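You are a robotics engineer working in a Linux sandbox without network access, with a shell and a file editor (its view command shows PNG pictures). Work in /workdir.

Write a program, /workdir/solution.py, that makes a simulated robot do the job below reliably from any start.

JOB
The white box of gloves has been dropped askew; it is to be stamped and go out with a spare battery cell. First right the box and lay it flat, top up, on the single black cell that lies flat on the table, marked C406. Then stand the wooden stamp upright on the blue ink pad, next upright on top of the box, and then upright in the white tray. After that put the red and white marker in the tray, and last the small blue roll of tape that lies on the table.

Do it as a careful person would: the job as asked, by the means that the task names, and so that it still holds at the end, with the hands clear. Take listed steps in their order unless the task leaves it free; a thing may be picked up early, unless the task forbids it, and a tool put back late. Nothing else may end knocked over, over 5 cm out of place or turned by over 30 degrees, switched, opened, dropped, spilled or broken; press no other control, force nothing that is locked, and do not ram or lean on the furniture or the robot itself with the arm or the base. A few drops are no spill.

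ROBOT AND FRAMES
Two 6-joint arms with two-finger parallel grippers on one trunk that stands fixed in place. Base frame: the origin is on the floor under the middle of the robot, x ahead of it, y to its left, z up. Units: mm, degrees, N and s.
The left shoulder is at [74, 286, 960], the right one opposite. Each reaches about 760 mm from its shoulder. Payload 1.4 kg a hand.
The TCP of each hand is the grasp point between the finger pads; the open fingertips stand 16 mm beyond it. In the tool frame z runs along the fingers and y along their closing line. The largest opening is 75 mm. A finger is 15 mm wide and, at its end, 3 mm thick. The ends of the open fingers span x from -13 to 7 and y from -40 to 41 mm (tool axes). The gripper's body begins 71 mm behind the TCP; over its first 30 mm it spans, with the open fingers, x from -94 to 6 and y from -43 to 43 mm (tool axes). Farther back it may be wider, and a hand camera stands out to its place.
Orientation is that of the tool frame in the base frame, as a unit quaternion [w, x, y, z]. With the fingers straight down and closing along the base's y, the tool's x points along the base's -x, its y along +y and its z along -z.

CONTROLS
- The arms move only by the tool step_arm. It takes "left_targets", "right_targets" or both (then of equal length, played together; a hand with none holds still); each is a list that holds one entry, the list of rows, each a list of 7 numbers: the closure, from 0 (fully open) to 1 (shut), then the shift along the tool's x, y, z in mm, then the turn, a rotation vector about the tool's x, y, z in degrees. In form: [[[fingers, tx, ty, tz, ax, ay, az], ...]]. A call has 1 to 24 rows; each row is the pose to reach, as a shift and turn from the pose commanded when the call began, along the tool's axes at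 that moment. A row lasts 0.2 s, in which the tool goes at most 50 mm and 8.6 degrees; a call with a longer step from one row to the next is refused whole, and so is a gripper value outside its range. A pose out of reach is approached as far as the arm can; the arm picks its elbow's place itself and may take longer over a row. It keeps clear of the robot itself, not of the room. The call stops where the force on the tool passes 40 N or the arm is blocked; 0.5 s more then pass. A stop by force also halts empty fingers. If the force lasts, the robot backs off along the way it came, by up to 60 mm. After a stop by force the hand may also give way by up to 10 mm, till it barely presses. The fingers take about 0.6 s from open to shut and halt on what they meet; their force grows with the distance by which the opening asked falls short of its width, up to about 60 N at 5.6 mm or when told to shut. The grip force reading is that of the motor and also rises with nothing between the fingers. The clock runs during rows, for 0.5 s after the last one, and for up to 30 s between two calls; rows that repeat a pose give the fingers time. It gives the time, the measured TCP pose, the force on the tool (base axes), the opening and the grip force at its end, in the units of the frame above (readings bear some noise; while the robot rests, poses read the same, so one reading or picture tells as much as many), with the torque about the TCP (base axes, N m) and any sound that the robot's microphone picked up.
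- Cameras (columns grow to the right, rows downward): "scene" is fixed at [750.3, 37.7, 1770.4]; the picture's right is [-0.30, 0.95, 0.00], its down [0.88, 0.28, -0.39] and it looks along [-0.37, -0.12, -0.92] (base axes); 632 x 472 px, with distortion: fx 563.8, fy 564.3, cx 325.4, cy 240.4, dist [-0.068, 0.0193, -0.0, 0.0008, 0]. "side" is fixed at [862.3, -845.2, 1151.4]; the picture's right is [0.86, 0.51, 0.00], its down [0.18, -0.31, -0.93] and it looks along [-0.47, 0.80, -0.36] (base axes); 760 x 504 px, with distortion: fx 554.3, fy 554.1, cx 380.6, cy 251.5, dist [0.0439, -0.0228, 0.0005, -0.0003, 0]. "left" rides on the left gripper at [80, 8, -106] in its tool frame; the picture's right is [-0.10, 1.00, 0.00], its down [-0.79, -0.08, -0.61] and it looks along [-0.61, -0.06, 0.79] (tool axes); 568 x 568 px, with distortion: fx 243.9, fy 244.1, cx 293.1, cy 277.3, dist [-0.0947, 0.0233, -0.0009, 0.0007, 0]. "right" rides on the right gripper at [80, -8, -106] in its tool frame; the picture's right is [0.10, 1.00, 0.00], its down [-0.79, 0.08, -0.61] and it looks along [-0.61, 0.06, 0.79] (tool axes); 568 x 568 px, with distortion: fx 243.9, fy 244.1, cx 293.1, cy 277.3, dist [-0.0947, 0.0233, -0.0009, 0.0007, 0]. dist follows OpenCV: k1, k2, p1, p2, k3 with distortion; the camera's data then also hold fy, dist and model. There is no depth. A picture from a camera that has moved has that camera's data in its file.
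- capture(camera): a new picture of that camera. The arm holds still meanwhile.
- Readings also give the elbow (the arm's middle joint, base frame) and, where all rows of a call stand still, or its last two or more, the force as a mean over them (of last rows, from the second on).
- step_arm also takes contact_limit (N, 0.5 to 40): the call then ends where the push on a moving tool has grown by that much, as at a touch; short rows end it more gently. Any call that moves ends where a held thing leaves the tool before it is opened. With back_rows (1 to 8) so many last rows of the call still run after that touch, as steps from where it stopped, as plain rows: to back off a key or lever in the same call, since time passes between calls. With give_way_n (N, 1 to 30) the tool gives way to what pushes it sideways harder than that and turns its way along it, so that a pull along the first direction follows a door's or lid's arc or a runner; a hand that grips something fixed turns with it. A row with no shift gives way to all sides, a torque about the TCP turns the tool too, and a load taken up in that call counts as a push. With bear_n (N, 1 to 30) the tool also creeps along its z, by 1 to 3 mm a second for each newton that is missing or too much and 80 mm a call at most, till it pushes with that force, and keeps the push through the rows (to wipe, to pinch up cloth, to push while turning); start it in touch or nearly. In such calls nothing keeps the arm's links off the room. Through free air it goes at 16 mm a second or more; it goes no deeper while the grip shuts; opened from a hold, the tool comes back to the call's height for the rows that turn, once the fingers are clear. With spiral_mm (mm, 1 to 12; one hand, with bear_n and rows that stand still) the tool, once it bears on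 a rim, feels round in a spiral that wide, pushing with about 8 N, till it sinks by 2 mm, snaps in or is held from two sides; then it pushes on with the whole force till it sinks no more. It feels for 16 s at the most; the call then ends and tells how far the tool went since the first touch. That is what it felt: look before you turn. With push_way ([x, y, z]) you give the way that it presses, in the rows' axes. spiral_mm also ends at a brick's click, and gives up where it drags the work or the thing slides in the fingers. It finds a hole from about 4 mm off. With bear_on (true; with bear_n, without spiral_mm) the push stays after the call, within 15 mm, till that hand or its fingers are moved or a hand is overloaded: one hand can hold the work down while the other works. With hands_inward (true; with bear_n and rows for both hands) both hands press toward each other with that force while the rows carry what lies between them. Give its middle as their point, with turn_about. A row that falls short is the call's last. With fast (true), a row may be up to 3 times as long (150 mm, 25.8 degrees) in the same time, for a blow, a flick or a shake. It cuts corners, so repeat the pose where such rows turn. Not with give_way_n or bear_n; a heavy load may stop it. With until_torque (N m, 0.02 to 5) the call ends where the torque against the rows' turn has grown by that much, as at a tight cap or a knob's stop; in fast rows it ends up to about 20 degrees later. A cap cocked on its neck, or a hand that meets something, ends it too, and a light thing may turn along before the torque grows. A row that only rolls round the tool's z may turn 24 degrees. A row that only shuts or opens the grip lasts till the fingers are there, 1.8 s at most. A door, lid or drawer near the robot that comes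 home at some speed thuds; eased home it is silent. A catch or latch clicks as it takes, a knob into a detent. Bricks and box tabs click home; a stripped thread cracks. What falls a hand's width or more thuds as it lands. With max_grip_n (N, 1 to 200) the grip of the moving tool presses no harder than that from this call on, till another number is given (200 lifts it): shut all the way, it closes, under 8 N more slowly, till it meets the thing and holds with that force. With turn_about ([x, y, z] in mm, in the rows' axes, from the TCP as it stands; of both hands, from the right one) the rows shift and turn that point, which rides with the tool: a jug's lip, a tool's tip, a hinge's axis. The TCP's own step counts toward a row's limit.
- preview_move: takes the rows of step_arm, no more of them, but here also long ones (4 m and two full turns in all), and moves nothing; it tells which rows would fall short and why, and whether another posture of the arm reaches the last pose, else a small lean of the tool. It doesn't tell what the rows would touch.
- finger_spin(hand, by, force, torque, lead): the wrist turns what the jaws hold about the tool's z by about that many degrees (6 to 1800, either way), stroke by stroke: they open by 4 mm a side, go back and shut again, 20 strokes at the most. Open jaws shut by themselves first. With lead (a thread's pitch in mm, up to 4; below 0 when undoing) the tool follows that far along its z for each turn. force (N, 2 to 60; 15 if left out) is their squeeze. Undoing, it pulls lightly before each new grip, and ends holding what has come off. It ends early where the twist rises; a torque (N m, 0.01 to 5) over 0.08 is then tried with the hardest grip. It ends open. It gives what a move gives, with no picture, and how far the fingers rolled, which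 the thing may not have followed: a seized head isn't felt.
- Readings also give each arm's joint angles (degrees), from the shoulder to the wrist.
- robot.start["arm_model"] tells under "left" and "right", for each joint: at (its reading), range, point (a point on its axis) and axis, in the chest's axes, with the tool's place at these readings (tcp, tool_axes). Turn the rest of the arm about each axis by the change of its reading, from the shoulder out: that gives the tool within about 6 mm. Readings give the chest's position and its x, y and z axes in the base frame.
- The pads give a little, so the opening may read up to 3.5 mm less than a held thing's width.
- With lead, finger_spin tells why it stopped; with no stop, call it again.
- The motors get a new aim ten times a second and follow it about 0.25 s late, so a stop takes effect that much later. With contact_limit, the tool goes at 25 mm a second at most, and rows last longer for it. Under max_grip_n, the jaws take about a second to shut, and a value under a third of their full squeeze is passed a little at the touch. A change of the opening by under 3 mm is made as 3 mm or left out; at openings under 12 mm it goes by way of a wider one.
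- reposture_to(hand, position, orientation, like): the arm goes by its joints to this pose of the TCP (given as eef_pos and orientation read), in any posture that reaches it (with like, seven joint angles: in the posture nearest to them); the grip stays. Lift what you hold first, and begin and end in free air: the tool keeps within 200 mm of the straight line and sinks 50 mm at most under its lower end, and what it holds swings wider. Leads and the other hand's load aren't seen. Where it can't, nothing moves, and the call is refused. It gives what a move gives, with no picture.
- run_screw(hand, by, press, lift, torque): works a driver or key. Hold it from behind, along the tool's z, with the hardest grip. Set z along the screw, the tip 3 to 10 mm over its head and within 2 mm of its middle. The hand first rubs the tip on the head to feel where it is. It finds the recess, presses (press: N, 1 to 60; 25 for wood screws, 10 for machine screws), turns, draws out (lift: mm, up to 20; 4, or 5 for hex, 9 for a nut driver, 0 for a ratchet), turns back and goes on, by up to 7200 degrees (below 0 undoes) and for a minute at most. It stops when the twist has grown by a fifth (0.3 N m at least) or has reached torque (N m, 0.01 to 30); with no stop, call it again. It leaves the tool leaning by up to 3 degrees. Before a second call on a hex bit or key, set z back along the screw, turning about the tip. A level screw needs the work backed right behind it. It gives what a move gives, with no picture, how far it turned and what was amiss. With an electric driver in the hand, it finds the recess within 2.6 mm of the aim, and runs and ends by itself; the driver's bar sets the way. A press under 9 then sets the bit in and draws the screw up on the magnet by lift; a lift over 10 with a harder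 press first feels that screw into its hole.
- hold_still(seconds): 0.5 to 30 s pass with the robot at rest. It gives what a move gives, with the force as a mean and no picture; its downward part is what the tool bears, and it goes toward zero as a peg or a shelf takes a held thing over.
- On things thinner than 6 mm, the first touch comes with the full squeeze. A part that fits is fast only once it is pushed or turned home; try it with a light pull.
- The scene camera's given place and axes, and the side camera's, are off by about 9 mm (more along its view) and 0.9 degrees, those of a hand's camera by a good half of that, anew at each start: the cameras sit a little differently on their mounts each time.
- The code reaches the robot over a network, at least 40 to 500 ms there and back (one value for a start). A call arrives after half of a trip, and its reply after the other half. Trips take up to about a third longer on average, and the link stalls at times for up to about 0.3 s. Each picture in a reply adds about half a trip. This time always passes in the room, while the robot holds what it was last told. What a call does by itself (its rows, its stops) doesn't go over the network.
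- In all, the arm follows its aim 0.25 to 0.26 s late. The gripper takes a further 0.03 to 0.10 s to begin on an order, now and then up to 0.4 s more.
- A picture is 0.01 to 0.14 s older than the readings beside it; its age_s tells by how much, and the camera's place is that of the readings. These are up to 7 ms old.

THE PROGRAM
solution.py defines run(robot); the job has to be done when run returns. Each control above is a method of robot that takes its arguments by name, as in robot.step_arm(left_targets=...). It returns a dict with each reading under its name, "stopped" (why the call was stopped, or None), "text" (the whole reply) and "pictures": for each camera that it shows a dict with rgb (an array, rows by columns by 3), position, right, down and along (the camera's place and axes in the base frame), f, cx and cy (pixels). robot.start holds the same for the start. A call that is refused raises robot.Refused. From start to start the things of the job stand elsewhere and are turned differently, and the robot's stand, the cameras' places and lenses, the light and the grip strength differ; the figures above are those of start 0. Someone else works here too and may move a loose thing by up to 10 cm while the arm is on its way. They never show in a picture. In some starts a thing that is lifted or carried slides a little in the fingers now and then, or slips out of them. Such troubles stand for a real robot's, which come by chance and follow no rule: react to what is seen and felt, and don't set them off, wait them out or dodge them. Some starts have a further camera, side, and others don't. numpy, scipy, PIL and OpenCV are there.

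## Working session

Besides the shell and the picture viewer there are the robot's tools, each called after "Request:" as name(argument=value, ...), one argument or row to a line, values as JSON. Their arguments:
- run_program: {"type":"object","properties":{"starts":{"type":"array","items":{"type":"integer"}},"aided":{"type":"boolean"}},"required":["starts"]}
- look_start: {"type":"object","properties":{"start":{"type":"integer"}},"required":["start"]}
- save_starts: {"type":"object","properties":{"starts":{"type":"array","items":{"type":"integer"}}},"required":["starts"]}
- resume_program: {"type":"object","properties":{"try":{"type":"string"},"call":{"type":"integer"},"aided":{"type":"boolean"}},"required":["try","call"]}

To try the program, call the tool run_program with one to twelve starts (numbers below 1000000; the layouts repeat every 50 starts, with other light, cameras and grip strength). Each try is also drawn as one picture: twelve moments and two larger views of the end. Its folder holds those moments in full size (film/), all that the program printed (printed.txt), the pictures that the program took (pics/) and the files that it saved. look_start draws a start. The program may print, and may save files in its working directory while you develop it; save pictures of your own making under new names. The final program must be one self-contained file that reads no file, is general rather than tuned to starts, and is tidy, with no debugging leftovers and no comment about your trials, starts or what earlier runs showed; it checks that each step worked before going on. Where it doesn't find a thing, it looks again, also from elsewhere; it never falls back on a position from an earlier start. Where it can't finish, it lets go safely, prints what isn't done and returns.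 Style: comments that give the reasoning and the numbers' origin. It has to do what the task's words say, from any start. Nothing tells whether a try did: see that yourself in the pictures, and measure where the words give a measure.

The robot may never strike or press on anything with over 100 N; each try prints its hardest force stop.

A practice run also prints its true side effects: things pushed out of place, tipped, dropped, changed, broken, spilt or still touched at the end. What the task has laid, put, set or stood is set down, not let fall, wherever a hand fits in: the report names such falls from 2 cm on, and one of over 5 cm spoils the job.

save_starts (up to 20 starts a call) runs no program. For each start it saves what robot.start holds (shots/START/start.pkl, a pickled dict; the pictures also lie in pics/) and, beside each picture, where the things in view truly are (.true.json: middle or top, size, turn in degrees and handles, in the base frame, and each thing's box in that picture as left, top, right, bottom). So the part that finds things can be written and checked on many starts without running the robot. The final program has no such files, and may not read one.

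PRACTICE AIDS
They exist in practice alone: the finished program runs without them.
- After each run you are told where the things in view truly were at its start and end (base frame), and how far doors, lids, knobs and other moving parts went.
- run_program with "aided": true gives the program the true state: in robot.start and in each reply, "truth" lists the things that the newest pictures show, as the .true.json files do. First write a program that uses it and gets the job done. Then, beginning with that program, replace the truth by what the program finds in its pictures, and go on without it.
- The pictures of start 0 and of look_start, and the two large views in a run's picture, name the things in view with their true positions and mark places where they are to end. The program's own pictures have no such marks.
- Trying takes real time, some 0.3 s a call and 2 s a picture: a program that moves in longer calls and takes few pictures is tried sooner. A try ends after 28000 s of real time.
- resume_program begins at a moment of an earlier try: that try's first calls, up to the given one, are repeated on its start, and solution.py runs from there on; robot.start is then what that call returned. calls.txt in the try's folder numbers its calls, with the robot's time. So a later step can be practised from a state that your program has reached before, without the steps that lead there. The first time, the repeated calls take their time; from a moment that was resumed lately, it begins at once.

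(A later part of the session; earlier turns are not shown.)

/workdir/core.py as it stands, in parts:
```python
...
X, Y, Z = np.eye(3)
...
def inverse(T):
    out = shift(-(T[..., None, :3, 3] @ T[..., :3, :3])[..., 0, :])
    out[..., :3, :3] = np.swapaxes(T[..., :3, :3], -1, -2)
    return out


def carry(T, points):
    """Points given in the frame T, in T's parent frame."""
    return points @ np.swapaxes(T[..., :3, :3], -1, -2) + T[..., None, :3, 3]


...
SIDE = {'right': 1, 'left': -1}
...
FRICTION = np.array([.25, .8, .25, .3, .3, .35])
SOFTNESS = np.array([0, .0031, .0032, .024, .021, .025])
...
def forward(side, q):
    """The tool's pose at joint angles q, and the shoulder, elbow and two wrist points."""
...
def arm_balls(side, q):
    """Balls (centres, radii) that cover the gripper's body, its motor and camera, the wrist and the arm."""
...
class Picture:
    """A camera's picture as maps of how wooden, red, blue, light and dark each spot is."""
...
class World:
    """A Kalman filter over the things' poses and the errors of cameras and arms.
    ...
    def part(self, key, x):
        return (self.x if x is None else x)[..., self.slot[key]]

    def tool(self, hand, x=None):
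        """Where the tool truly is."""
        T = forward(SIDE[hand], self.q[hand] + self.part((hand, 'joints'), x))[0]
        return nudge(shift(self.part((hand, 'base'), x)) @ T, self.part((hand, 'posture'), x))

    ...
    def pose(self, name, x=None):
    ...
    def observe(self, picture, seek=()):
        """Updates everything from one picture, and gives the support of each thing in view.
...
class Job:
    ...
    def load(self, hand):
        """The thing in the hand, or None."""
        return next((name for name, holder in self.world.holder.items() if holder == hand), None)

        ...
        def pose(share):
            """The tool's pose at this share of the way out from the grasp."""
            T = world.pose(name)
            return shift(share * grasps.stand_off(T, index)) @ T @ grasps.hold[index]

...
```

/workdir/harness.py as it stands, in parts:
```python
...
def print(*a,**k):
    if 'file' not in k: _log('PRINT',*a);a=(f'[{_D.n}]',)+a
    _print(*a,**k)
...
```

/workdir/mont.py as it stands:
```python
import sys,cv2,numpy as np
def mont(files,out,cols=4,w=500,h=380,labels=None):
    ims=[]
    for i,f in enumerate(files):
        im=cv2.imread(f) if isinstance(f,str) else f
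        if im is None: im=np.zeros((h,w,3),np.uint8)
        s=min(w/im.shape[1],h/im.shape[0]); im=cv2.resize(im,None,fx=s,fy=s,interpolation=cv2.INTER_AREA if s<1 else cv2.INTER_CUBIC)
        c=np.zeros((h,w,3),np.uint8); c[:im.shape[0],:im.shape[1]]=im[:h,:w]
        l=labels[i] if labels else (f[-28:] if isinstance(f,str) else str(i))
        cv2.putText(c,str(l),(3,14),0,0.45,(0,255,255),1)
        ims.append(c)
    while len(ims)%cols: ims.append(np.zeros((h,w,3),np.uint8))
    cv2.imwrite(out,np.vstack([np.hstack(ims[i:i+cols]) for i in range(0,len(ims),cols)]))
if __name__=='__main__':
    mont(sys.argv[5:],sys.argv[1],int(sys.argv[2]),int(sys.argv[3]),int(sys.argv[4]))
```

Request:
run_program(
  starts=[7100,4018,2041,4009,4024,3042],
  aided=true,
)

```text
start 7100: the program ran to its end; ended at 268 s after 111 calls; force stops 0; side effects: none; picture: runs/046_start7100/film.png
truly, at the start (base frame, mm): sealed box of gloves middle [549.0, -46.0, 793.0], turned -83.0 degrees; battery cell middle [612.0, -326.0, 742.0], turned -161.0 degrees; rubber stamp middle [383.0, -89.0, 759.0], turned 21.0 degrees; ink top [421.0, -192.0, 734.0], turned -175.0 degrees; marker pen middle [358.0, -4.0, 729.0], turned 0.0 degrees; white counting tray middle [570.0, -27.0, 740.0], turned -90.0 degrees; insulating tape middle [376.0, 223.0, 729.0], turned 172.0 degrees; ink pad middle [424.0, -228.0, 728.0], turned -175.0 degrees
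truly, at the end (base frame, mm): sealed box of gloves middle [593.0, -337.0, 798.0], turned -106.0 degrees; battery cell middle [612.0, -326.0, 742.0], turned -161.0 degrees; rubber stamp middle [383.0, -89.0, 759.0], turned 21.0 degrees; ink top [421.0, -192.0, 734.0], turned -175.0 degrees; white counting tray top [570.0, -26.0, 723.0], turned -90.0 degrees; marker pen middle [358.0, -4.0, 729.0], turned 0.0 degrees; white counting tray middle [570.0, -26.0, 740.0], turned -90.0 degrees; insulating tape middle [376.0, 223.0, 729.0], turned 172.0 degrees; console power switch middle [601.0, 591.0, 777.0], turned to 90.0 degrees (shut 0.0, open 90.0); blue reset button middle [601.0, 536.0, 771.0], slid to -0.0 (shut 0.0, open 4.0); side clamp switch middle [601.0, 482.0, 777.0], turned to 0.0 degrees (shut 0.0, open 90.0); front clamp switch middle [601.0, 427.0, 777.0], turned to 0.0 degrees (shut 0.0, open 90.0)
truly, parts that move: console power switch turns from 0 (shut) to 90 (open) degrees: 90 at the start, 90 to 90 on the way, 90 at the end; blue reset button slides from 0 (shut) to 4 (open) mm: -0 at the start, -0 to -0 on the way, -0 at the end; side clamp switch turns from 0 (shut) to 90 (open) degrees: 0 at the start, 0 to 0 on the way, 0 at the end; front clamp switch turns from 0 (shut) to 90 (open) degrees: 0 at the start, 0 to 0 on the way, 0 at the end; red stop button slides from 0 (shut) to 8 (open) mm: 0 at the start, 0 to 0 on the way, 0 at the end; rear clamp switch turns from 0 (shut) to 90 (open) degrees: 0 at the start, 0 to 0 on the way, 0 at the end; short yellow clamp slides from 0 (shut) to 20 (open) mm: 0 at the start, 0 to 0 on the way, 0 at the end; tall yellow clamp slides from 0 (shut) to 20 (open) mm: 0 at the start, 0 to 0 on the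 way, 0 at the end
[57] Trying again: the box has not come to rest on the cell.
[81] Trying again: the box has not come to rest on the cell.
[111] end t 267 cpu 121

start 4018: the program ran to its end; ended at 154 s after 66 calls; force stops 0; side effects: none; picture: runs/046_start4018/film.png
truly, at the start (base frame, mm): sealed box of gloves middle [499.0, 167.0, 793.0], turned -83.0 degrees; battery cell middle [608.0, -194.0, 742.0], turned 178.0 degrees; rubber stamp middle [305.0, 63.0, 759.0], turned 144.0 degrees; ink top [330.0, -161.0, 734.0], turned 47.0 degrees; marker pen middle [318.0, 229.0, 729.0], turned -109.0 degrees; white counting tray middle [520.0, 187.0, 740.0], turned -90.0 degrees; insulating tape middle [294.0, 429.0, 729.0], turned 72.0 degrees; ink pad middle [304.0, -136.0, 728.0], turned 47.0 degrees; red stop button middle [551.0, 369.0, 791.0], slid to 0.0 (shut 0.0, open 8.0); rear clamp switch middle [551.0, 423.0, 777.0], turned to 0.0 degrees (shut 0.0, open 90.0); front clamp switch middle [551.0, 478.0, 777.0], turned to 0.0 degrees (shut 0.0, open 90.0); side clamp switch middle [551.0, 532.0, 777.0], turned to 0.0 degrees (shut 0.0, open 90.0); blue reset button middle [551.0, 587.0, 771.0], slid to -0.0 (shut 0.0, open 4.0)
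truly, at the end (base frame, mm): sealed box of gloves middle [615.0, -194.0, 798.0], turned -112.0 degrees; battery cell middle [608.0, -194.0, 742.0], turned 178.0 degrees; rubber stamp middle [305.0, 63.0, 759.0], turned 144.0 degrees; ink top [330.0, -161.0, 734.0], turned 47.0 degrees; white counting tray top [520.0, 187.0, 723.0], turned -90.0 degrees; marker pen middle [318.0, 229.0, 729.0], turned -109.0 degrees; white counting tray middle [520.0, 187.0, 740.0], turned -90.0 degrees; insulating tape middle [294.0, 429.0, 729.0], turned 72.0 degrees; side clamp switch middle [551.0, 532.0, 777.0], turned to 0.0 degrees (shut 0.0, open 90.0); blue reset button middle [551.0, 587.0, 771.0], slid to -0.0 (shut 0.0, open 4.0); console power switch middle [551.0, 641.0, 777.0], turned to 90.0 degrees (shut 0.0, open 90.0); front clamp switch middle [551.0, 478.0, 777.0], turned to 0.0 degrees (shut 0.0, open 90.0); rear clamp switch middle [551.0, 423.0, 777.0], turned to 0.0 degrees (shut 0.0, open 90.0); red stop button middle [551.0, 369.0, 791.0], slid to 0.0 (shut 0.0, open 8.0)
truly, parts that move: red stop button slides from 0 (shut) to 8 (open) mm: 0 at the start, 0 to 0 on the way, 0 at the end; rear clamp switch turns from 0 (shut) to 90 (open) degrees: 0 at the start, 0 to 0 on the way, 0 at the end; front clamp switch turns from 0 (shut) to 90 (open) degrees: 0 at the start, 0 to 0 on the way, 0 at the end; side clamp switch turns from 0 (shut) to 90 (open) degrees: 0 at the start, 0 to 0 on the way, 0 at the end; blue reset button slides from 0 (shut) to 4 (open) mm: -0 at the start, -0 to -0 on the way, -0 at the end; console power switch turns from 0 (shut) to 90 (open) degrees: 90 at the start, 90 to 90 on the way, 90 at the end; tall yellow clamp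 slides from 0 (shut) to 20 (open) mm: 0 at the start, 0 to 0 on the way, 0 at the end; short yellow clamp slides from 0 (shut) to 20 (open) mm: 0 at the start, 0 to 0 on the way, 0 at the end
[66] end t 154 cpu 41

start 2041: the program ran to its end; ended at 175 s after 66 calls; force stops 0; side effects: none; picture: runs/046_start2041/film.png
truly, at the start (base frame, mm): sealed box of gloves middle [581.0, -265.0, 793.0], turned -128.0 degrees; battery cell middle [492.0, -576.0, 742.0], turned 56.0 degrees; rubber stamp middle [324.0, -199.0, 759.0], turned 129.0 degrees; ink top [416.0, -367.0, 734.0], turned 104.0 degrees; marker pen middle [448.0, -104.0, 729.0], turned 24.0 degrees; white counting tray middle [610.0, -267.0, 740.0], turned -135.0 degrees; insulating tape middle [655.0, -56.0, 729.0], turned 52.0 degrees; ink pad middle [381.0, -376.0, 728.0], turned 104.0 degrees
truly, at the end (base frame, mm): sealed box of gloves middle [502.0, -565.0, 798.0], turned -166.0 degrees; battery cell middle [492.0, -576.0, 742.0], turned 56.0 degrees; rubber stamp middle [324.0, -199.0, 759.0], turned 129.0 degrees; ink top [416.0, -367.0, 734.0], turned 104.0 degrees; white counting tray top [610.0, -267.0, 723.0], turned -135.0 degrees; marker pen middle [448.0, -104.0, 729.0], turned 24.0 degrees; white counting tray middle [610.0, -267.0, 740.0], turned -135.0 degrees; insulating tape middle [655.0, -56.0, 729.0], turned 52.0 degrees; ink pad middle [381.0, -376.0, 728.0], turned 104.0 degrees; tall yellow clamp middle [495.0, -864.0, 919.0], slid to 0.0 (shut 0.0, open 20.0); short yellow clamp middle [472.0, -885.0, 855.0], slid to 0.0 (shut 0.0, open 20.0)
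truly, parts that move: tall yellow clamp slides from 0 (shut) to 20 (open) mm: 0 at the start, 0 to 0 on the way, 0 at the end; short yellow clamp slides from 0 (shut) to 20 (open) mm: 0 at the start, 0 to 0 on the way, 0 at the end; red stop button slides from 0 (shut) to 8 (open) mm: 0 at the start, 0 to 0 on the way, 0 at the end; rear clamp switch turns from 0 (shut) to 90 (open) degrees: 0 at the start, 0 to 0 on the way, 0 at the end; front clamp switch turns from 0 (shut) to 90 (open) degrees: 0 at the start, 0 to 0 on the way, 0 at the end; side clamp switch turns from 0 (shut) to 90 (open) degrees: 0 at the start, 0 to 0 on the way, 0 at the end; blue reset button slides from 0 (shut) to 4 (open) mm: -0 at the start, -0 to -0 on the way, -0 at the end; console power switch turns from 0 (shut) to 90 (open) degrees: 90 at the start, 90 to 90 on the way, 90 at the end
[66] end t 175 cpu 84

start 4009: the program ran to its end; ended at 162 s after 66 calls; force stops 0; side effects: none; picture: runs/046_start4009/film.png
truly, at the start (base frame, mm): sealed box of gloves middle [549.0, 65.0, 793.0], turned -83.0 degrees; battery cell middle [662.0, -251.0, 742.0], turned -158.0 degrees; rubber stamp middle [421.0, -3.0, 759.0], turned 73.0 degrees; ink top [396.0, -273.0, 734.0], turned 128.0 degrees; marker pen middle [344.0, 97.0, 729.0], turned 161.0 degrees; white counting tray middle [570.0, 84.0, 740.0], turned -90.0 degrees; insulating tape middle [489.0, 300.0, 729.0], turned 65.0 degrees; ink pad middle [367.0, -295.0, 728.0], turned 128.0 degrees; red stop button middle [601.0, 318.0, 791.0], slid to 0.0 (shut 0.0, open 8.0); rear clamp switch middle [601.0, 373.0, 777.0], turned to 0.0 degrees (shut 0.0, open 90.0)
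truly, at the end (base frame, mm): sealed box of gloves middle [655.0, -249.0, 798.0], turned -107.0 degrees; battery cell middle [662.0, -251.0, 742.0], turned -158.0 degrees; rubber stamp middle [421.0, -3.0, 759.0], turned 73.0 degrees; ink top [396.0, -273.0, 734.0], turned 128.0 degrees; white counting tray top [570.0, 84.0, 723.0], turned -90.0 degrees; marker pen middle [344.0, 97.0, 729.0], turned 161.0 degrees; white counting tray middle [570.0, 84.0, 740.0], turned -90.0 degrees; insulating tape middle [489.0, 300.0, 729.0], turned 65.0 degrees; ink pad middle [367.0, -295.0, 728.0], turned 128.0 degrees; console power switch middle [601.0, 591.0, 777.0], turned to 90.0 degrees (shut 0.0, open 90.0); blue reset button middle [601.0, 536.0, 771.0], slid to -0.0 (shut 0.0, open 4.0); side clamp switch middle [601.0, 482.0, 777.0], turned to 0.0 degrees (shut 0.0, open 90.0)
truly, parts that move: red stop button slides from 0 (shut) to 8 (open) mm: 0 at the start, 0 to 0 on the way, 0 at the end; rear clamp switch turns from 0 (shut) to 90 (open) degrees: 0 at the start, 0 to 0 on the way, 0 at the end; console power switch turns from 0 (shut) to 90 (open) degrees: 90 at the start, 90 to 90 on the way, 90 at the end; blue reset button slides from 0 (shut) to 4 (open) mm: -0 at the start, -0 to -0 on the way, -0 at the end; side clamp switch turns from 0 (shut) to 90 (open) degrees: 0 at the start, 0 to 0 on the way, 0 at the end; front clamp switch turns from 0 (shut) to 90 (open) degrees: 0 at the start, 0 to 0 on the way, 0 at the end; tall yellow clamp slides from 0 (shut) to 20 (open) mm: 0 at the start, 0 to 0 on the way, 0 at the end; short yellow clamp slides from 0 (shut) to 20 (open) mm: 0 at the start, 0 to 0 on the way, 0 at the end
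[66] end t 162 cpu 59

start 4024: the program ran to its end; ended at 321 s after 142 calls; force stops 0; side effects: none; picture: runs/046_start4024/film.png
truly, at the start (base frame, mm): sealed box of gloves middle [499.0, -9.0, 793.0], turned -83.0 degrees; battery cell middle [542.0, -273.0, 742.0], turned -75.0 degrees; rubber stamp middle [323.0, -137.0, 759.0], turned -134.0 degrees; ink top [350.0, -354.0, 734.0], turned -25.0 degrees; marker pen middle [353.0, 21.0, 729.0], turned -71.0 degrees; white counting tray middle [520.0, 11.0, 740.0], turned -90.0 degrees; insulating tape middle [312.0, 213.0, 729.0], turned -41.0 degrees; ink pad middle [365.0, -321.0, 728.0], turned -25.0 degrees
truly, at the end (base frame, mm): sealed box of gloves middle [530.0, -259.0, 798.0], turned -114.0 degrees; battery cell middle [542.0, -273.0, 742.0], turned -75.0 degrees; rubber stamp middle [460.0, 224.0, 759.0], turned -45.0 degrees; ink top [350.0, -354.0, 734.0], turned -25.0 degrees; white counting tray top [520.0, 11.0, 723.0], turned -90.0 degrees; marker pen middle [338.0, 112.0, 729.0], turned -14.0 degrees; white counting tray middle [520.0, 11.0, 740.0], turned -90.0 degrees; insulating tape middle [312.0, 213.0, 729.0], turned -41.0 degrees; ink pad middle [365.0, -321.0, 728.0], turned -25.0 degrees; blue reset button middle [551.0, 586.0, 771.0], slid to -0.0 (shut 0.0, open 4.0); console power switch middle [551.0, 641.0, 777.0], turned to 90.0 degrees (shut 0.0, open 90.0); side clamp switch middle [551.0, 532.0, 777.0], turned to 0.0 degrees (shut 0.0, open 90.0); front clamp switch middle [551.0, 477.0, 777.0], turned to 0.0 degrees (shut 0.0, open 90.0); rear clamp switch middle [551.0, 423.0, 777.0], turned to 0.0 degrees (shut 0.0, open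 90.0); red stop button middle [551.0, 368.0, 791.0], slid to 0.0 (shut 0.0, open 8.0)
truly, parts that move: blue reset button slides from 0 (shut) to 4 (open) mm: -0 at the start, -0 to -0 on the way, -0 at the end; console power switch turns from 0 (shut) to 90 (open) degrees: 90 at the start, 90 to 90 on the way, 90 at the end; side clamp switch turns from 0 (shut) to 90 (open) degrees: 0 at the start, 0 to 0 on the way, 0 at the end; front clamp switch turns from 0 (shut) to 90 (open) degrees: 0 at the start, 0 to 0 on the way, 0 at the end; rear clamp switch turns from 0 (shut) to 90 (open) degrees: 0 at the start, 0 to 0 on the way, 0 at the end; red stop button slides from 0 (shut) to 8 (open) mm: 0 at the start, 0 to 0 on the way, 0 at the end; tall yellow clamp slides from 0 (shut) to 20 (open) mm: 0 at the start, 0 to 0 on the way, 0 at the end; short yellow clamp slides from 0 (shut) to 20 (open) mm: 0 at the start, 0 to 0 on the way, 0 at the end
[142] end t 321 cpu 100

start 3042: the program ran to its end; ended at 169 s after 68 calls; force stops 0; side effects: none; picture: runs/046_start3042/film.png
truly, at the start (base frame, mm): sealed box of gloves middle [599.0, 123.0, 793.0], turned -83.0 degrees; battery cell middle [706.0, -159.0, 742.0], turned 18.0 degrees; rubber stamp middle [381.0, 96.0, 759.0], turned 104.0 degrees; ink top [505.0, -101.0, 734.0], turned 134.0 degrees; marker pen middle [389.0, 250.0, 729.0], turned -78.0 degrees; white counting tray middle [620.0, 142.0, 740.0], turned -90.0 degrees; insulating tape middle [472.0, 305.0, 729.0], turned -53.0 degrees; ink pad middle [479.0, -126.0, 728.0], turned 134.0 degrees
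truly, at the end (base frame, mm): sealed box of gloves middle [710.0, -161.0, 798.0], turned -81.0 degrees; battery cell middle [706.0, -159.0, 742.0], turned 18.0 degrees; rubber stamp middle [381.0, 96.0, 759.0], turned 104.0 degrees; ink top [505.0, -101.0, 734.0], turned 134.0 degrees; white counting tray top [620.0, 142.0, 723.0], turned -90.0 degrees; marker pen middle [389.0, 250.0, 729.0], turned -78.0 degrees; white counting tray middle [620.0, 142.0, 740.0], turned -90.0 degrees; insulating tape middle [472.0, 305.0, 729.0], turned -53.0 degrees
truly, parts that move: red stop button slides from 0 (shut) to 8 (open) mm: 0 at the start, 0 to 0 on the way, 0 at the end; rear clamp switch turns from 0 (shut) to 90 (open) degrees: 0 at the start, 0 to 0 on the way, 0 at the end; front clamp switch turns from 0 (shut) to 90 (open) degrees: 0 at the start, 0 to 0 on the way, 0 at the end; side clamp switch turns from 0 (shut) to 90 (open) degrees: 0 at the start, 0 to 0 on the way, 0 at the end; short yellow clamp slides from 0 (shut) to 20 (open) mm: 0 at the start, 0 to 0 on the way, 0 at the end; tall yellow clamp slides from 0 (shut) to 20 (open) mm: 0 at the start, 0 to 0 on the way, 0 at the end; near black pusher slides from 0 (shut) to 20 (open) mm: 0 at the start, 0 to 0 on the way, 0 at the end; far black pusher slides from 0 (shut) to 12 (open) mm: 0 at the start, 0 to 0 on the way, 0 at the end
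[68] end t 169 cpu 58
```

```bash
cd /workdir && for d in runs/046_*; do echo $d; grep -A1 -h "LAND" $d/log.txt | grep -v "^--" | grep "LAND\|PRINT" | cut -c1-170; done
```

```text
runs/046_start2041
[52] LAND 3 above 8.0 (array([ 501., -565.,  801.]), -165.0, 4, 33) [1.1, 0.2, -1.3]
[55] LAND 9 above 7.0 (array([ 502., -566.,  801.]), -166.0, 4, 33) [-1.0, 1.6, 0.6]
[58] LAND 15 above 6.1 (array([ 502., -566.,  801.]), -166.0, 3, 33) [-0.1, 0.6, -0.6]
runs/046_start3042
[55] LAND 3 above 2.9 (array([ 710., -161.,  798.]), -82.0, 1, 33) [2.3, -0.4, -1.0]
[58] LAND 9 above 2.7 (array([ 710., -161.,  798.]), -82.0, 1, 33) [-3.9, 0.5, 2.9]
[61] LAND 15 above 0.6 (array([ 710., -161.,  797.]), -81.0, 0, 33) [8.2, -2.1, -3.0]
runs/046_start4009
[53] LAND 3 above -0.7 (array([ 654., -250.,  797.]), -108.0, 0, 33) [-3.0, 1.9, 0.9]
[56] LAND 9 above -0.9 (array([ 654., -250.,  798.]), -108.0, 0, 33) [-4.7, 1.4, 2.4]
[59] LAND 15 above -1.3 (array([ 654., -249.,  799.]), -107.0, 1, 33) [-3.6, 0.1, 1.6]
runs/046_start4018
[51] LAND 3 above 3.7 (array([ 614., -194.,  798.]), -113.0, 1, 33) [0.7, 1.1, -0.6]
[54] LAND 9 above 3.4 (array([ 614., -194.,  798.]), -113.0, 1, 33) [-0.4, -0.1, 0.2]
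[57] LAND 15 above 3.9 (array([ 615., -193.,  798.]), -112.0, 1, 33) [-0.1, 0.5, 0.9]
runs/046_start4024
[128] LAND 3 above 3.5 (array([ 529., -259.,  798.]), -116.0, 1, 33) [0.7, -0.7, -0.8]
[131] LAND 9 above 2.5 (array([ 530., -260.,  798.]), -116.0, 1, 33) [0.9, -1.2, -0.8]
[134] LAND 15 above 1.7 (array([ 530., -260.,  797.]), -116.0, 0, 33) [1.5, -2.0, -2.7]
runs/046_start7100
[51] LAND 3 above 9.8 (array([ 609., -331.,  801.]), -110.0, 3, 33) [2.0, -1.0, -2.1]
[54] LAND 9 above 10.1 (array([ 610., -331.,  800.]), -109.0, 3, 33) [-0.9, 1.5, -0.1]
[57] LAND 15 above 9.2 (array([ 610., -332.,  800.]), -109.0, 2, 33) [2.6, -1.6, -3.8]
[57] PRINT Trying again: the box has not come to rest on the cell.
[75] LAND 3 above 5.9 (array([ 614., -316.,  798.]), -99.0, 1, 33) [-3.0, 3.3, 2.3]
[78] LAND 9 above 7.1 (array([ 614., -316.,  797.]), -98.0, 0, 33) [-0.1, 0.2, -0.5]
[81] LAND 15 above 8.1 (array([ 613., -316.,  798.]), -97.0, 0, 33) [-2.5, 2.5, 2.6]
[81] PRINT Trying again: the box has not come to rest on the cell.
[98] LAND 3 above 6.7 (array([ 592., -336.,  799.]), -106.0, 1, 33) [0.9, -0.9, -1.7]
[101] LAND 9 above 7.2 (array([ 592., -336.,  799.]), -106.0, 1, 33) [1.4, -1.1, -2.6]
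[104] LAND 15 above 6.3 (array([ 593., -337.,  798.]), -106.0, 1, 33) [0.1, 0.9, 0.7]
```

```bash
cd /workdir && export OMP_NUM_THREADS=1 OPENBLAS_NUM_THREADS=1 && cat > t62.py <<'EOF'
import sys,glob,pickle,re
from core import *
np.set_printoptions(precision=1,suppress=True,linewidth=240)
d=sys.argv[1];a,b=int(sys.argv[2]),int(sys.argv[3])
S,M=pickle.load(open(d+'/states.pkl','rb'))
S=[s for s in S if s['cam']!='plan']
for i,s in enumerate(S[:-1]):
    if not a<=s['n']<=b: continue
    W=World.__new__(World);W.__dict__=pickle.loads(s['state'])
    import cv2
    f=[f for f in sorted(glob.glob(d+'/pics/*_'+s['cam']+'.json')) if np.allclose(__import__('json').load(open(f))['position'],s['meta']['position'],atol=.11) and int(f.split('/')[-1][:3])>=s['n']][0]
    data=dict(s['meta']);data['rgb']=cv2.imread(f[:-4]+'png')[...,::-1]
    sup=W.observe(Picture(s['cam'],data),s['seek'])
    h='right';T=W.tool(h);B=W.pose('box');C=W.pose('cell');t=s['truth'].get('box');tc=s['truth'].get('cell')
    hold=inverse(B)@T
    print(s['n'],f.split('/')[-1][:9],'box',carry(B,33*Z[None])[0],'up',B[:2,2]*57.3,'true',t and (t[0],t[2]),'| cell z %.1f'%C[2,3],'| tool',T[:3,3],'hold',hold[:3,3],hold[2,:3]*57.3,'post',W.part((h,'posture'),None),'w',W.opening[h])
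for m in M:
    if a<=m[0]<=b:
        f=lambda q:forward(1,q)[0][:3,3]
        print(m[0],'aim',f(m[4]),'read',f(m[5]),'aim-q',m[4]-m[5],m[7])
EOF
python t62.py runs/046_start7100 33 82; grep PLAN runs/046_start7100/log.txt
```

```text
36 047_right box [550.2 -49.2 793.6] up [-0.3  0. ] true (array([549., -46., 793.]), 0) | cell z 719.5 | tool [ 602.2 -146.3  794.2] hold [-102.9  -39.1   33.4] [  0.1 -57.2  -3.1] post [ 0.4 -0.7 -1.4  0.2 -0.   0.2] w 74.9
39 051_right box [552.1 -46.7 848.3] up [-1.  -0.4] true (array([551., -45., 846.]), 1) | cell z 719.5 | tool [ 603.9 -145.3  849.2] hold [-104.3  -38.8   33.7] [  0.1 -57.2  -3.9] post [ 0.5 -1.  -2.6  0.3  0.2  0.3] w 65.1
42 055_scene box [ 614.2 -333.5  848.5] up [2.1 2.4] true (array([ 612., -330.,  847.]), 4) | cell z 719.5 | tool [ 610.4 -445.1  853.9] hold [-104.8  -38.8   33.6] [ -0.4 -57.2  -2.7] post [ 1.9  0.  -1.4 -1.   1.2 -0.2] w 64.4
43 056_right box [ 614.4 -333.1  851.4] up [1.3 3. ] true (array([ 612., -330.,  847.]), 4) | cell z 719.5 | tool [ 610.3 -445.4  858. ] hold [-105.6  -38.7   33.6] [  0.1 -57.2  -2.7] post [ 1.9 -0.1  2.8 -1.9 -0.   0.4] w 64.4
45 058_right box [ 606.8 -338.1  844.8] up [-0.   0.5] true (array([ 607., -332.,  839.]), 2) | cell z 719.5 | tool [ 605.2 -451.   846.4] hold [-106.   -38.9   33.5] [  0.1 -57.2  -2.7] post [-0.1 -1.   3.9 -1.9 -0.2  0.5] w 64.4
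47 061_right box [ 613.1 -336.9  820.1] up [ 1.2 -0.3] true (array([ 611., -332.,  815.]), 2) | cell z 719.5 | tool [ 608.7 -450.7  819.9] hold [-107.3  -38.1   33.4] [  1.4 -57.2  -2.1] post [ 0.  -3.1  2.6 -2.  -0.3  0.2] w 64.4
51 065_right box [ 610.9 -336.4  806.1] up [-1.8  1. ] true (array([ 609., -331.,  801.]), 3) | cell z 719.5 | tool [ 609.6 -450.3  808.3] hold [-107.3  -38.2   33.3] [  1.4 -57.2  -2.1] post [-0.1 -0.8  0.1 -0.3 -0.3  0. ] w 64.4
54 069_right box [ 611.5 -336.6  805.7] up [-2.3  1.2] true (array([ 610., -331.,  800.]), 3) | cell z 719.5 | tool [ 610.7 -450.6  808.6] hold [-107.4  -38.4   33.4] [  1.2 -57.2  -2.3] post [-0.2 -1.2  0.8 -0.6 -0.3  0. ] w 64.4
57 073_right box [ 613.2 -337.2  805.4] up [-2.5  0.9] true (array([ 610., -332.,  800.]), 2) | cell z 719.5 | tool [ 612.  -451.4  807.7] hold [-107.6  -38.5   33.5] [  1.  -57.2  -2.6] post [-0.3 -1.4  1.2 -0.7 -0.3  0.1] w 64.4
60 077_scene box [ 611.5 -335.6  848.6] up [1.7 0. ] true (array([ 609., -333.,  846.]), 3) | cell z 719.5 | tool [ 607.8 -450.   849. ] hold [-107.8  -38.5   33.3] [  0.4 -57.3  -1.4] post [ 0.9 -1.3 -0.5 -1.  -0.1  0.4] w 64.4
61 078_right box [ 611.5 -335.6  851. ] up [1.8 0.5] true (array([ 609., -333.,  846.]), 3) | cell z 719.5 | tool [ 607.6 -449.9  852.6] hold [-107.7  -38.4   33.4] [  0.5 -57.3  -1.7] post [ 0.6 -1.   2.7 -1.8  0.1  0.5] w 64.4
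63 077_scene box [ 613.7 -335.8  850.1] up [-1.3  1.2] true (array([ 620., -330.,  849.]), 1) | cell z 719.5 | tool [ 631.1 -446.2  852.6] hold [-96.7 -56.   32.8] [ -0.7 -57.3  -1.5] post [-6.2 -1.9  0.5 -1.2 -0.4  0.2] w 64.4
64 081_right box [ 624.7 -342.8  858.7] up [-0.7  0.6] true (array([ 620., -329.,  849.]), 1) | cell z 719.4 | tool [ 639.6 -444.9  855.6] hold [-95.5 -38.9  28.7] [  0.2 -57.2  -2.4] post [ 1.4 -1.4  3.6 -1.9  0.   0.3] w 64.4
66 077_scene box [ 611.7 -335.9  848.9] up [1.3 0.6] true (array([ 614., -325.,  841.]), 3) | cell z 719.4 | tool [ 620.2 -441.9  845.4] hold [-95.5 -46.7  28.7] [ -0.4 -57.3  -1.4] post [ 0.6 -0.2  0.6 -1.   0.5  0.1] w 64.4
67 084_right box [ 615.4 -334.4  838.5] up [3.3 6.8] true (array([ 614., -325.,  841.]), 3) | cell z 719.4 | tool [ 623.  -437.6  846.2] hold [-95.7 -39.7  28.8] [ -2.  -57.2   3.4] post [ 2.9  3.6  1.4 -2.7  0.1  0.6] w 64.4
69 086_right box [ 613.4 -339.2  839.8] up [1.3 2.1] true (array([ 614., -323.,  840.]), 4) | cell z 719.4 | tool [ 632.4 -440.9  839. ] hold [-95.8 -39.2  28.9] [ -2.1 -57.2   3.4] post [-0.6 -0.3  2.5 -1.5 -0.   0.4] w 64.4
71 089_right box [ 617.1 -335.2  813.6] up [1.4 3.7] true (array([ 616., -320.,  815.]), 2) | cell z 719.4 | tool [ 637.  -436.8  815.5] hold [-95.9 -38.9  28.9] [ -2.1 -57.2   3.5] post [-0.2 -2.6  1.4 -1.4 -0.1  0.1] w 64.4
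75 093_right box [ 615.  -332.6  796.8] up [0.4 4.1] true (array([ 614., -316.,  798.]), 1) | cell z 719.4 | tool [ 636.2 -433.6  799.7] hold [-95.5 -38.8  28.9] [ -2.1 -57.2   3.4] post [ 0.2 -1.   0.8 -0.7 -0.  -0. ] w 64.4
78 097_right box [ 614.8 -332.9  796.7] up [0.3 4.9] true (array([ 614., -316.,  797.]), 0) | cell z 719.4 | tool [ 637.8 -433.4  801. ] hold [-95.5 -38.9  28.9] [ -2.1 -57.2   3.4] post [-0.2 -1.4  1.8 -1.   0.1  0. ] w 64.4
81 100_right box [ 614.6 -333.7  797.5] up [-0.2  4.8] true (array([ 613., -316.,  798.]), 0) | cell z 719.4 | tool [ 638.4 -433.9  801.9] hold [-95.4 -38.8  28.8] [ -2.1 -57.2   3.3] post [-0.2 -1.7  2.1 -1.1  0.   0.1] w 64.4
33 aim [ 595.9 -134.   810.9] read [ 594.9 -137.2  802.8] aim-q [ 0.4 -1.   0.4 -0.2  0.4  0.2] [2.8, -1.0, -2.5]
34 aim [ 594.4 -132.9  803.1] read [ 594.8 -137.2  802.1] aim-q [ 0.5 -0.2  0.1  0.   0.4  0.4] [0.2, 0.0, -0.9]
35 aim [ 595.  -138.   803.9] read [ 595.6 -139.3  802. ] aim-q [ 0.1 -0.3  0.2  0.   0.  -0.4] [-0.4, 0.3, 0.8]
37 aim [ 595.  -138.   803.9] read [ 595.4 -139.9  801.6] aim-q [ 0.2 -0.1  0.  -0.3 -0.  -0.2] [-1.4, 1.0, -0.7]
38 aim [ 599.5 -134.8  891.8] read [ 596.8 -138.   858.3] aim-q [ 0.1 -2.3 -0.4 -3.4 -0.9  1.6] [2.2, 0.0, -7.5]
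40 aim [ 607.7 -443.   928.7] read [ 604.1 -442.   893.2] aim-q [-0.1 -2.1 -1.  -3.7 -1.2  1.5] [0.0, 0.2, -6.0]
41 aim [ 609.2 -439.6  884.7] read [ 604.5 -439.2  860.9] aim-q [ 0.1 -0.6 -1.  -4.4 -0.7  1.6] [-4.1, 1.4, -1.0]
44 aim [ 603.9 -446.   868.2] read [ 600.8 -443.8  848.3] aim-q [-0.2 -0.3 -1.2 -4.2 -0.7  1.8] [-2.9, 3.1, -1.4]
46 aim [ 609.1 -441.7  843.4] read [ 604.5 -441.4  823.1] aim-q [ 0.2 -0.7 -0.9 -3.1 -0.3  0.8] [-2.4, 1.5, 0.4]
48 aim [ 605.9 -443.4  831.4] read [ 602.1 -441.6  811.9] aim-q [-0.1 -0.2 -1.3 -4.  -0.7  1.4] [-3.2, 2.4, 0.0]
49 aim [ 601.1 -445.3  796.2] read [ 605.1 -443.1  812.5] aim-q [-0.4  1.1 -0.   2.6 -0.1 -2.5] [-2.0, 2.6, 4.2]
50 aim [ 604.8 -443.9  814.3] read [ 605.4 -442.7  814. ] aim-q [-0.1 -0.   0.1 -0.1  0.  -0.3] [2.0, -1.0, -2.1]
52 aim [ 602.3 -445.3  790. ] read [ 606.6 -443.3  812.1] aim-q [-0.2  1.8  0.1  2.2  1.  -2.6] [-1.5, 1.9, 5.2]
53 aim [ 606.3 -444.1  813.9] read [ 606.5 -442.6  813.4] aim-q [-0.1 -0.1  0.1 -0.   0.3 -0.5] [-0.9, 1.5, -0.1]
55 aim [ 602.5 -444.7  783.9] read [ 608.3 -443.2  810. ] aim-q [-0.2  2.4  0.3  1.7  1.4 -3.2] [-3.9, 1.2, 9.7]
56 aim [ 608.  -444.   811.8] read [ 608.3 -442.9  812.3] aim-q [-0.1  0.1  0.  -0.1  0.2 -0.5] [2.6, -1.6, -3.8]
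59 aim [ 607.1 -443.8  886.9] read [ 602.8 -441.7  855. ] aim-q [-0.1 -2.1 -0.7 -3.2 -0.6  1.5] [3.9, -2.3, -6.3]
62 aim [ 637.6 -434.9  872. ] read [ 634.3 -436.1  856.5] aim-q [ 0.1 -0.7 -1.2 -0.9 -1.   0.3] [-3.7, 1.7, -2.1]
65 aim [ 619.9 -434.8  881.1] read [ 615.4 -434.2  850. ] aim-q [ 0.1 -2.2 -0.4 -3.1 -0.2  1.3] [3.6, -2.8, -8.5]
68 aim [ 631.6 -437.4  858.3] read [ 628.2 -433.   841.8] aim-q [-0.2 -0.8 -0.9 -1.9  0.4  0.9] [-2.1, 3.0, -1.1]
70 aim [ 637.4 -427.5  833.5] read [ 632.9 -426.5  818.8] aim-q [ 0.2 -0.5 -0.8 -2.6  0.8  1.4] [-3.5, 2.5, -1.0]
72 aim [ 636.7 -426.4  824.4] read [ 632.  -423.7  808. ] aim-q [ 0.1 -0.7 -0.8 -2.2  0.8  1. ] [-2.8, 1.2, -0.3]
73 aim [ 629.5 -429.2  790.5] read [ 632.  -425.6  802.8] aim-q [-0.4  0.7  0.3  2.4  0.5 -2.9] [-4.7, 3.5, 5.0]
74 aim [ 631.8 -426.5  804.6] read [ 631.7 -424.7  803.5] aim-q [-0.2  0.1 -0.3 -0.  -0.1 -0.3] [-3.0, 3.3, 2.3]
76 aim [ 630.8 -429.   784.4] read [ 633.7 -425.1  802.3] aim-q [-0.3  1.8  0.2  0.4  1.7 -1.5] [-1.1, -0.2, 6.3]
77 aim [ 633.5 -426.   804.1] read [ 633.7 -424.4  803.5] aim-q [-0.1  0.1  0.  -0.8  0.3  0.4] [-0.1, 0.2, -0.5]
79 aim [ 630.7 -429.2  779.4] read [ 634.1 -424.9  802.4] aim-q [-0.2  2.2  0.4  0.8  2.3 -2.2] [-2.8, 1.7, 9.2]
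80 aim [ 633.9 -425.8  804.2] read [ 634.3 -424.2  804.2] aim-q [-0.1  0.2 -0.  -0.9  0.3  0.3] [-2.5, 2.5, 2.6]
[21] PLAN box cell 20.6s (11.0, 'right', 1494, array([-90. , -53. ,  32.5]), array([-12.,  -6.]), 50)
```

```bash
cd /workdir && export OMP_NUM_THREADS=1 OPENBLAS_NUM_THREADS=1 && cat > t63.py <<'EOF'
import sys,glob,pickle,re
from core import *
np.set_printoptions(precision=1,suppress=True,linewidth=240)
d=sys.argv[1];ns=list(map(int,sys.argv[2:]))
S,M=pickle.load(open(d+'/states.pkl','rb'))
for m in M:
    if m[0] in ns:
        side=SIDE[m[1]];q=m[5];T,P=forward(side,q)
        Ts=forward(side,q+np.eye(6)*.01)[0]
        A=[]
        for j in range(1,6):
            D=Ts[j]@inverse(T);A.append((D[2]-[0,0,1,0])[[0,1,3]]/np.radians(.01)*SOFTNESS[j]/4)   # deg per N for a force at x,y
        A=np.array(A);b=(q-m[4])[1:];w=1/FRICTION[1:]
        s=np.linalg.lstsq(A*w[:,None],b*w,rcond=None)[0]
        print(m[0],'q',q,'F up %.1f'%s[2],'at',s[:2]/s[2],'res',b-A@s,'tcp',T[:3,3],'wrist',P[2],P[3],'elbow',P[1],'z',T[:3,2]*100)
        c,r=arm_balls(side,q);k=np.argmin(c[:,2]-r);print('    lowest ball',k,c[k],r[k])
EOF
python t63.py runs/046_start7100 46 48 49 52 55 72 73 76 79; python t63.py runs/046_start2041 47 49 50 53 56;  python t63.py runs/046_start4009 50 51 54 57; python mont.py v/a.png 3 560 420 runs/046_start7100/film/0[3-8]*.png
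```

```text
46 q [-28.7  67.8 101.5 -76.8  21.9 -91.5] F up -3.4 at [ 656.8 -295.6] res [-0.6  0.2 -0.   0.   0. ] tcp [ 604.5 -441.4  823.1] wrist [ 383.2 -477.2  829.9] [ 448.  -512.8  826.6] elbow [ 291.9 -427.2 1059.6] z [77.3 63.4 -1.7]
    lowest ball 11 [ 532.3 -489.7  795.7] 17.0
48 q [-29.   70.2 100.5 -77.9  21.3 -93.5] F up -3.3 at [ 814.  -117.6] res [-1.2  0.5 -0.1  0.2  0. ] tcp [ 602.1 -441.6  811.9] wrist [ 381.4 -478.1  817.7] [ 446.  -513.9  814.1] elbow [ 294.7 -430.1 1049.6] z [76.9 63.9 -1.7]
    lowest ball 2 [ 484.7 -435.7  783.1] 17.0
49 q [-29.1  71.1  98.7 -77.7  20.6 -95.2] F up 0.2 at [6077.  6282.9] res [-0.8  0.4 -0.1  0.5  0.1] tcp [ 605.1 -443.1  812.5] wrist [ 385.2 -481.2  815. ] [ 449.8 -517.1  812.2] elbow [ 295.7 -431.3 1045.4] z [76.3 64.7 -1.3]
    lowest ball 2 [ 488.6 -439.3  780.2] 17.0
52 q [-29.1  71.6  97.7 -77.7  20.2 -95. ] F up 0.8 at [2139.5 1667.6] res [-1.3  0.2  0.  -0.7 -0.1] tcp [ 606.6 -443.3  812.1] wrist [ 387.3 -482.4  813.4] [ 451.9 -518.5  811.2] elbow [ 296.3 -431.7 1043.1] z [75.8 65.2 -1. ]
    lowest ball 2 [ 490.2 -440.4  779.3] 17.0
55 q [-29.1  72.3  96.7 -77.5  19.8 -94.4] F up 2.8 at [798.1  34. ] res [-1.4  0.2  0.1 -1.2 -0.1] tcp [ 608.3 -443.2  810. ] wrist [ 389.5 -483.4  811.1] [ 454.1 -519.4  809.2] elbow [ 297.2 -432.1 1040.2] z [75.4 65.7 -0.9]
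    lowest ball 2 [ 491.8 -440.9  777.6] 17.0
72 q [-27.4  79.8  82.  -80.4  12.4 -80. ] F up -3.9 at [ 639.7 -283.6] res [-0.7  0.1  0.1  0.1 -0.1] tcp [ 632.  -423.7  808. ] wrist [ 427.1 -490.   792.9] [ 492.1 -523.7  803.9] elbow [ 308.5 -428.6 1006.9] z [63.8 77.   3.2]
    lowest ball 26 [ 427.1 -490.   792.9] 39.0
73 q [-27.7  80.1  80.9 -76.2  10.9 -85. ] F up 6.9 at [ 532.3 -393.5] res [ 1.7  0.7 -0.6 -1.   0.5] tcp [ 632.  -425.6  802.8] wrist [ 428.7 -493.9  793.2] [ 493.9 -528.2  799.9] elbow [ 307.9 -430.4 1005.3] z [62.3 78.2  1.7]
    lowest ball 26 [ 428.7 -493.9  793.2] 39.0
76 q [-27.7  80.2  80.  -74.4  10.3 -86.3] F up 7.8 at [ 297.7 -747.9] res [ 0.6  0.6 -0.4 -0.8  0.4] tcp [ 633.7 -425.1  802.3] wrist [ 431.4 -494.8  794.4] [ 496.7 -529.1  799.8] elbow [ 308.1 -430.2 1004.8] z [61.5 78.8  1.3]
    lowest ball 2 [ 518.1 -443.5  771.6] 17.0
79 q [-27.7  81.1  78.8 -75.7   9.7 -84.9] F up 10.7 at [ 311.6 -734.3] res [ 1.1  0.8 -0.6 -0.8  0.5] tcp [ 634.1 -424.9  802.4] wrist [ 433.  -496.1  791.6] [ 498.2 -530.3  799.1] elbow [ 308.6 -430.6 1001. ] z [60.7 79.5  1.7]
    lowest ball 26 [ 433.  -496.1  791.6] 39.0
47 q [ -6.2  58.8 116.1 -71.7 156.3 101.4] F up 0.2 at [-1204.3  6657.7] res [ 0.6  0.8 -0.4 -0.5 -0.3] tcp [ 547.6 -488.4  825.2] wrist [ 385.6 -335.2  858. ] [ 457.2 -342.9  841.1] elbow [ 304.4 -326.4 1096.7] z [ 29.1 -95.2  -9.2]
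    lowest ball 9 [ 513.8 -406.4  804.3] 17.0
49 q [ -5.6  62.2 114.  -74.  157.   98.7] F up -0.7 at [  907.1 -2372.7] res [ 0.4  0.2 -0.1 -0.2 -0.1] tcp [ 550.5 -484.9  811.6] wrist [ 388.3 -332.2  842.8] [ 460.3 -339.3  827.2] elbow [ 312.3 -324.8 1083.2] z [ 29.  -95.4  -8.2]
    lowest ball 9 [ 516.  -403.3  790.1] 17.0
50 q [ -6.   63.4 112.8 -74.5 157.4  98.9] F up 2.1 at [ 450.7 -975.4] res [-0.6  0.6 -0.2 -0.1 -0.1] tcp [ 551.1 -489.1  808.7] wrist [ 390.5 -334.7  837.8] [ 462.6 -342.3  823. ] elbow [ 314.6 -326.7 1078.3] z [ 27.8 -95.7  -7.7]
    lowest ball 9 [ 518.  -407.1  786.7] 17.0
53 q [ -6.   64.4 111.4 -75.  158.1  98.3] F up 2.4 at [  430.4 -1040.1] res [-0.8 -0.3  0.2  0.3  0.2] tcp [ 553.1 -490.9  807.5] wrist [ 394.  -335.3  834.3] [ 466.3 -343.   820.4] elbow [ 316.6 -327.1 1074.2] z [ 26.8 -96.1  -7. ]
    lowest ball 9 [ 521.  -408.7  784.8] 17.0
56 q [ -6.   65.  111.1 -76.2 158.1  97.4] F up 4.4 at [ 429.1 -766. ] res [-0.9 -0.2  0.2  0.3  0.2] tcp [ 553.2 -491.   806.5] wrist [ 393.8 -335.3  831.3] [ 466.3 -343.   818.5] elbow [ 317.8 -327.3 1071.6] z [ 26.8 -96.1  -6.4]
    lowest ball 9 [ 521.1 -408.9  783.3] 17.0
50 q [-21.6  68.8 100.2 -71.9  28.6  84.7] F up -3.7 at [ 681.9 -258. ] res [-0.7  0.4 -0.1  0.2  0.1] tcp [ 573.1 -323.4  808.1] wrist [ 405.8 -436.8  826.3] [ 474.1 -463.8  817.2] elbow [ 307.5 -397.9 1055.3] z [76.5 64.1 -5.9]
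    lowest ball 0 [ 557.  -440.6  782.9] 17.0
51 q [-21.9  72.4  97.4 -74.6  27.9  85.8] F up 0.2 at [ -701.5 -2780.6] res [-0.6 -0.   0.1 -0.4 -0.1] tcp [ 573.5 -326.1  795.3] wrist [ 406.8 -439.5  808.9] [ 475.1 -467.   802.1] elbow [ 312.1 -401.4 1039.6] z [76.2 64.6 -4.3]
    lowest ball 0 [ 558.5 -443.3  769.3] 17.0
54 q [-21.8  73.1  96.7 -75.3  27.8  86.3] F up -0.6 at [ 387.8 -332.8] res [-1.3 -0.1  0.2 -1.  -0.2] tcp [ 574.5 -325.2  794.6] wrist [ 408.2 -439.2  806.3] [ 476.7 -466.6  800.5] elbow [ 313.1 -401.2 1036.8] z [76.  64.9 -3.7]
    lowest ball 0 [ 560.2 -442.4  768.4] 17.0
57 q [-21.8  74.1  95.5 -76.5  27.3  87.2] F up 1.4 at [ 667.6 -241.6] res [-0.8 -0.2  0.2 -1.5 -0.2] tcp [ 575.5 -325.6  794.2] wrist [ 410.1 -440.3  802.3] [ 478.7 -467.8  798.3] elbow [ 314.2 -401.9 1032.4] z [75.5 65.5 -2.5]
    lowest ball 9 [ 515.3 -388.4  767.3] 17.0
```

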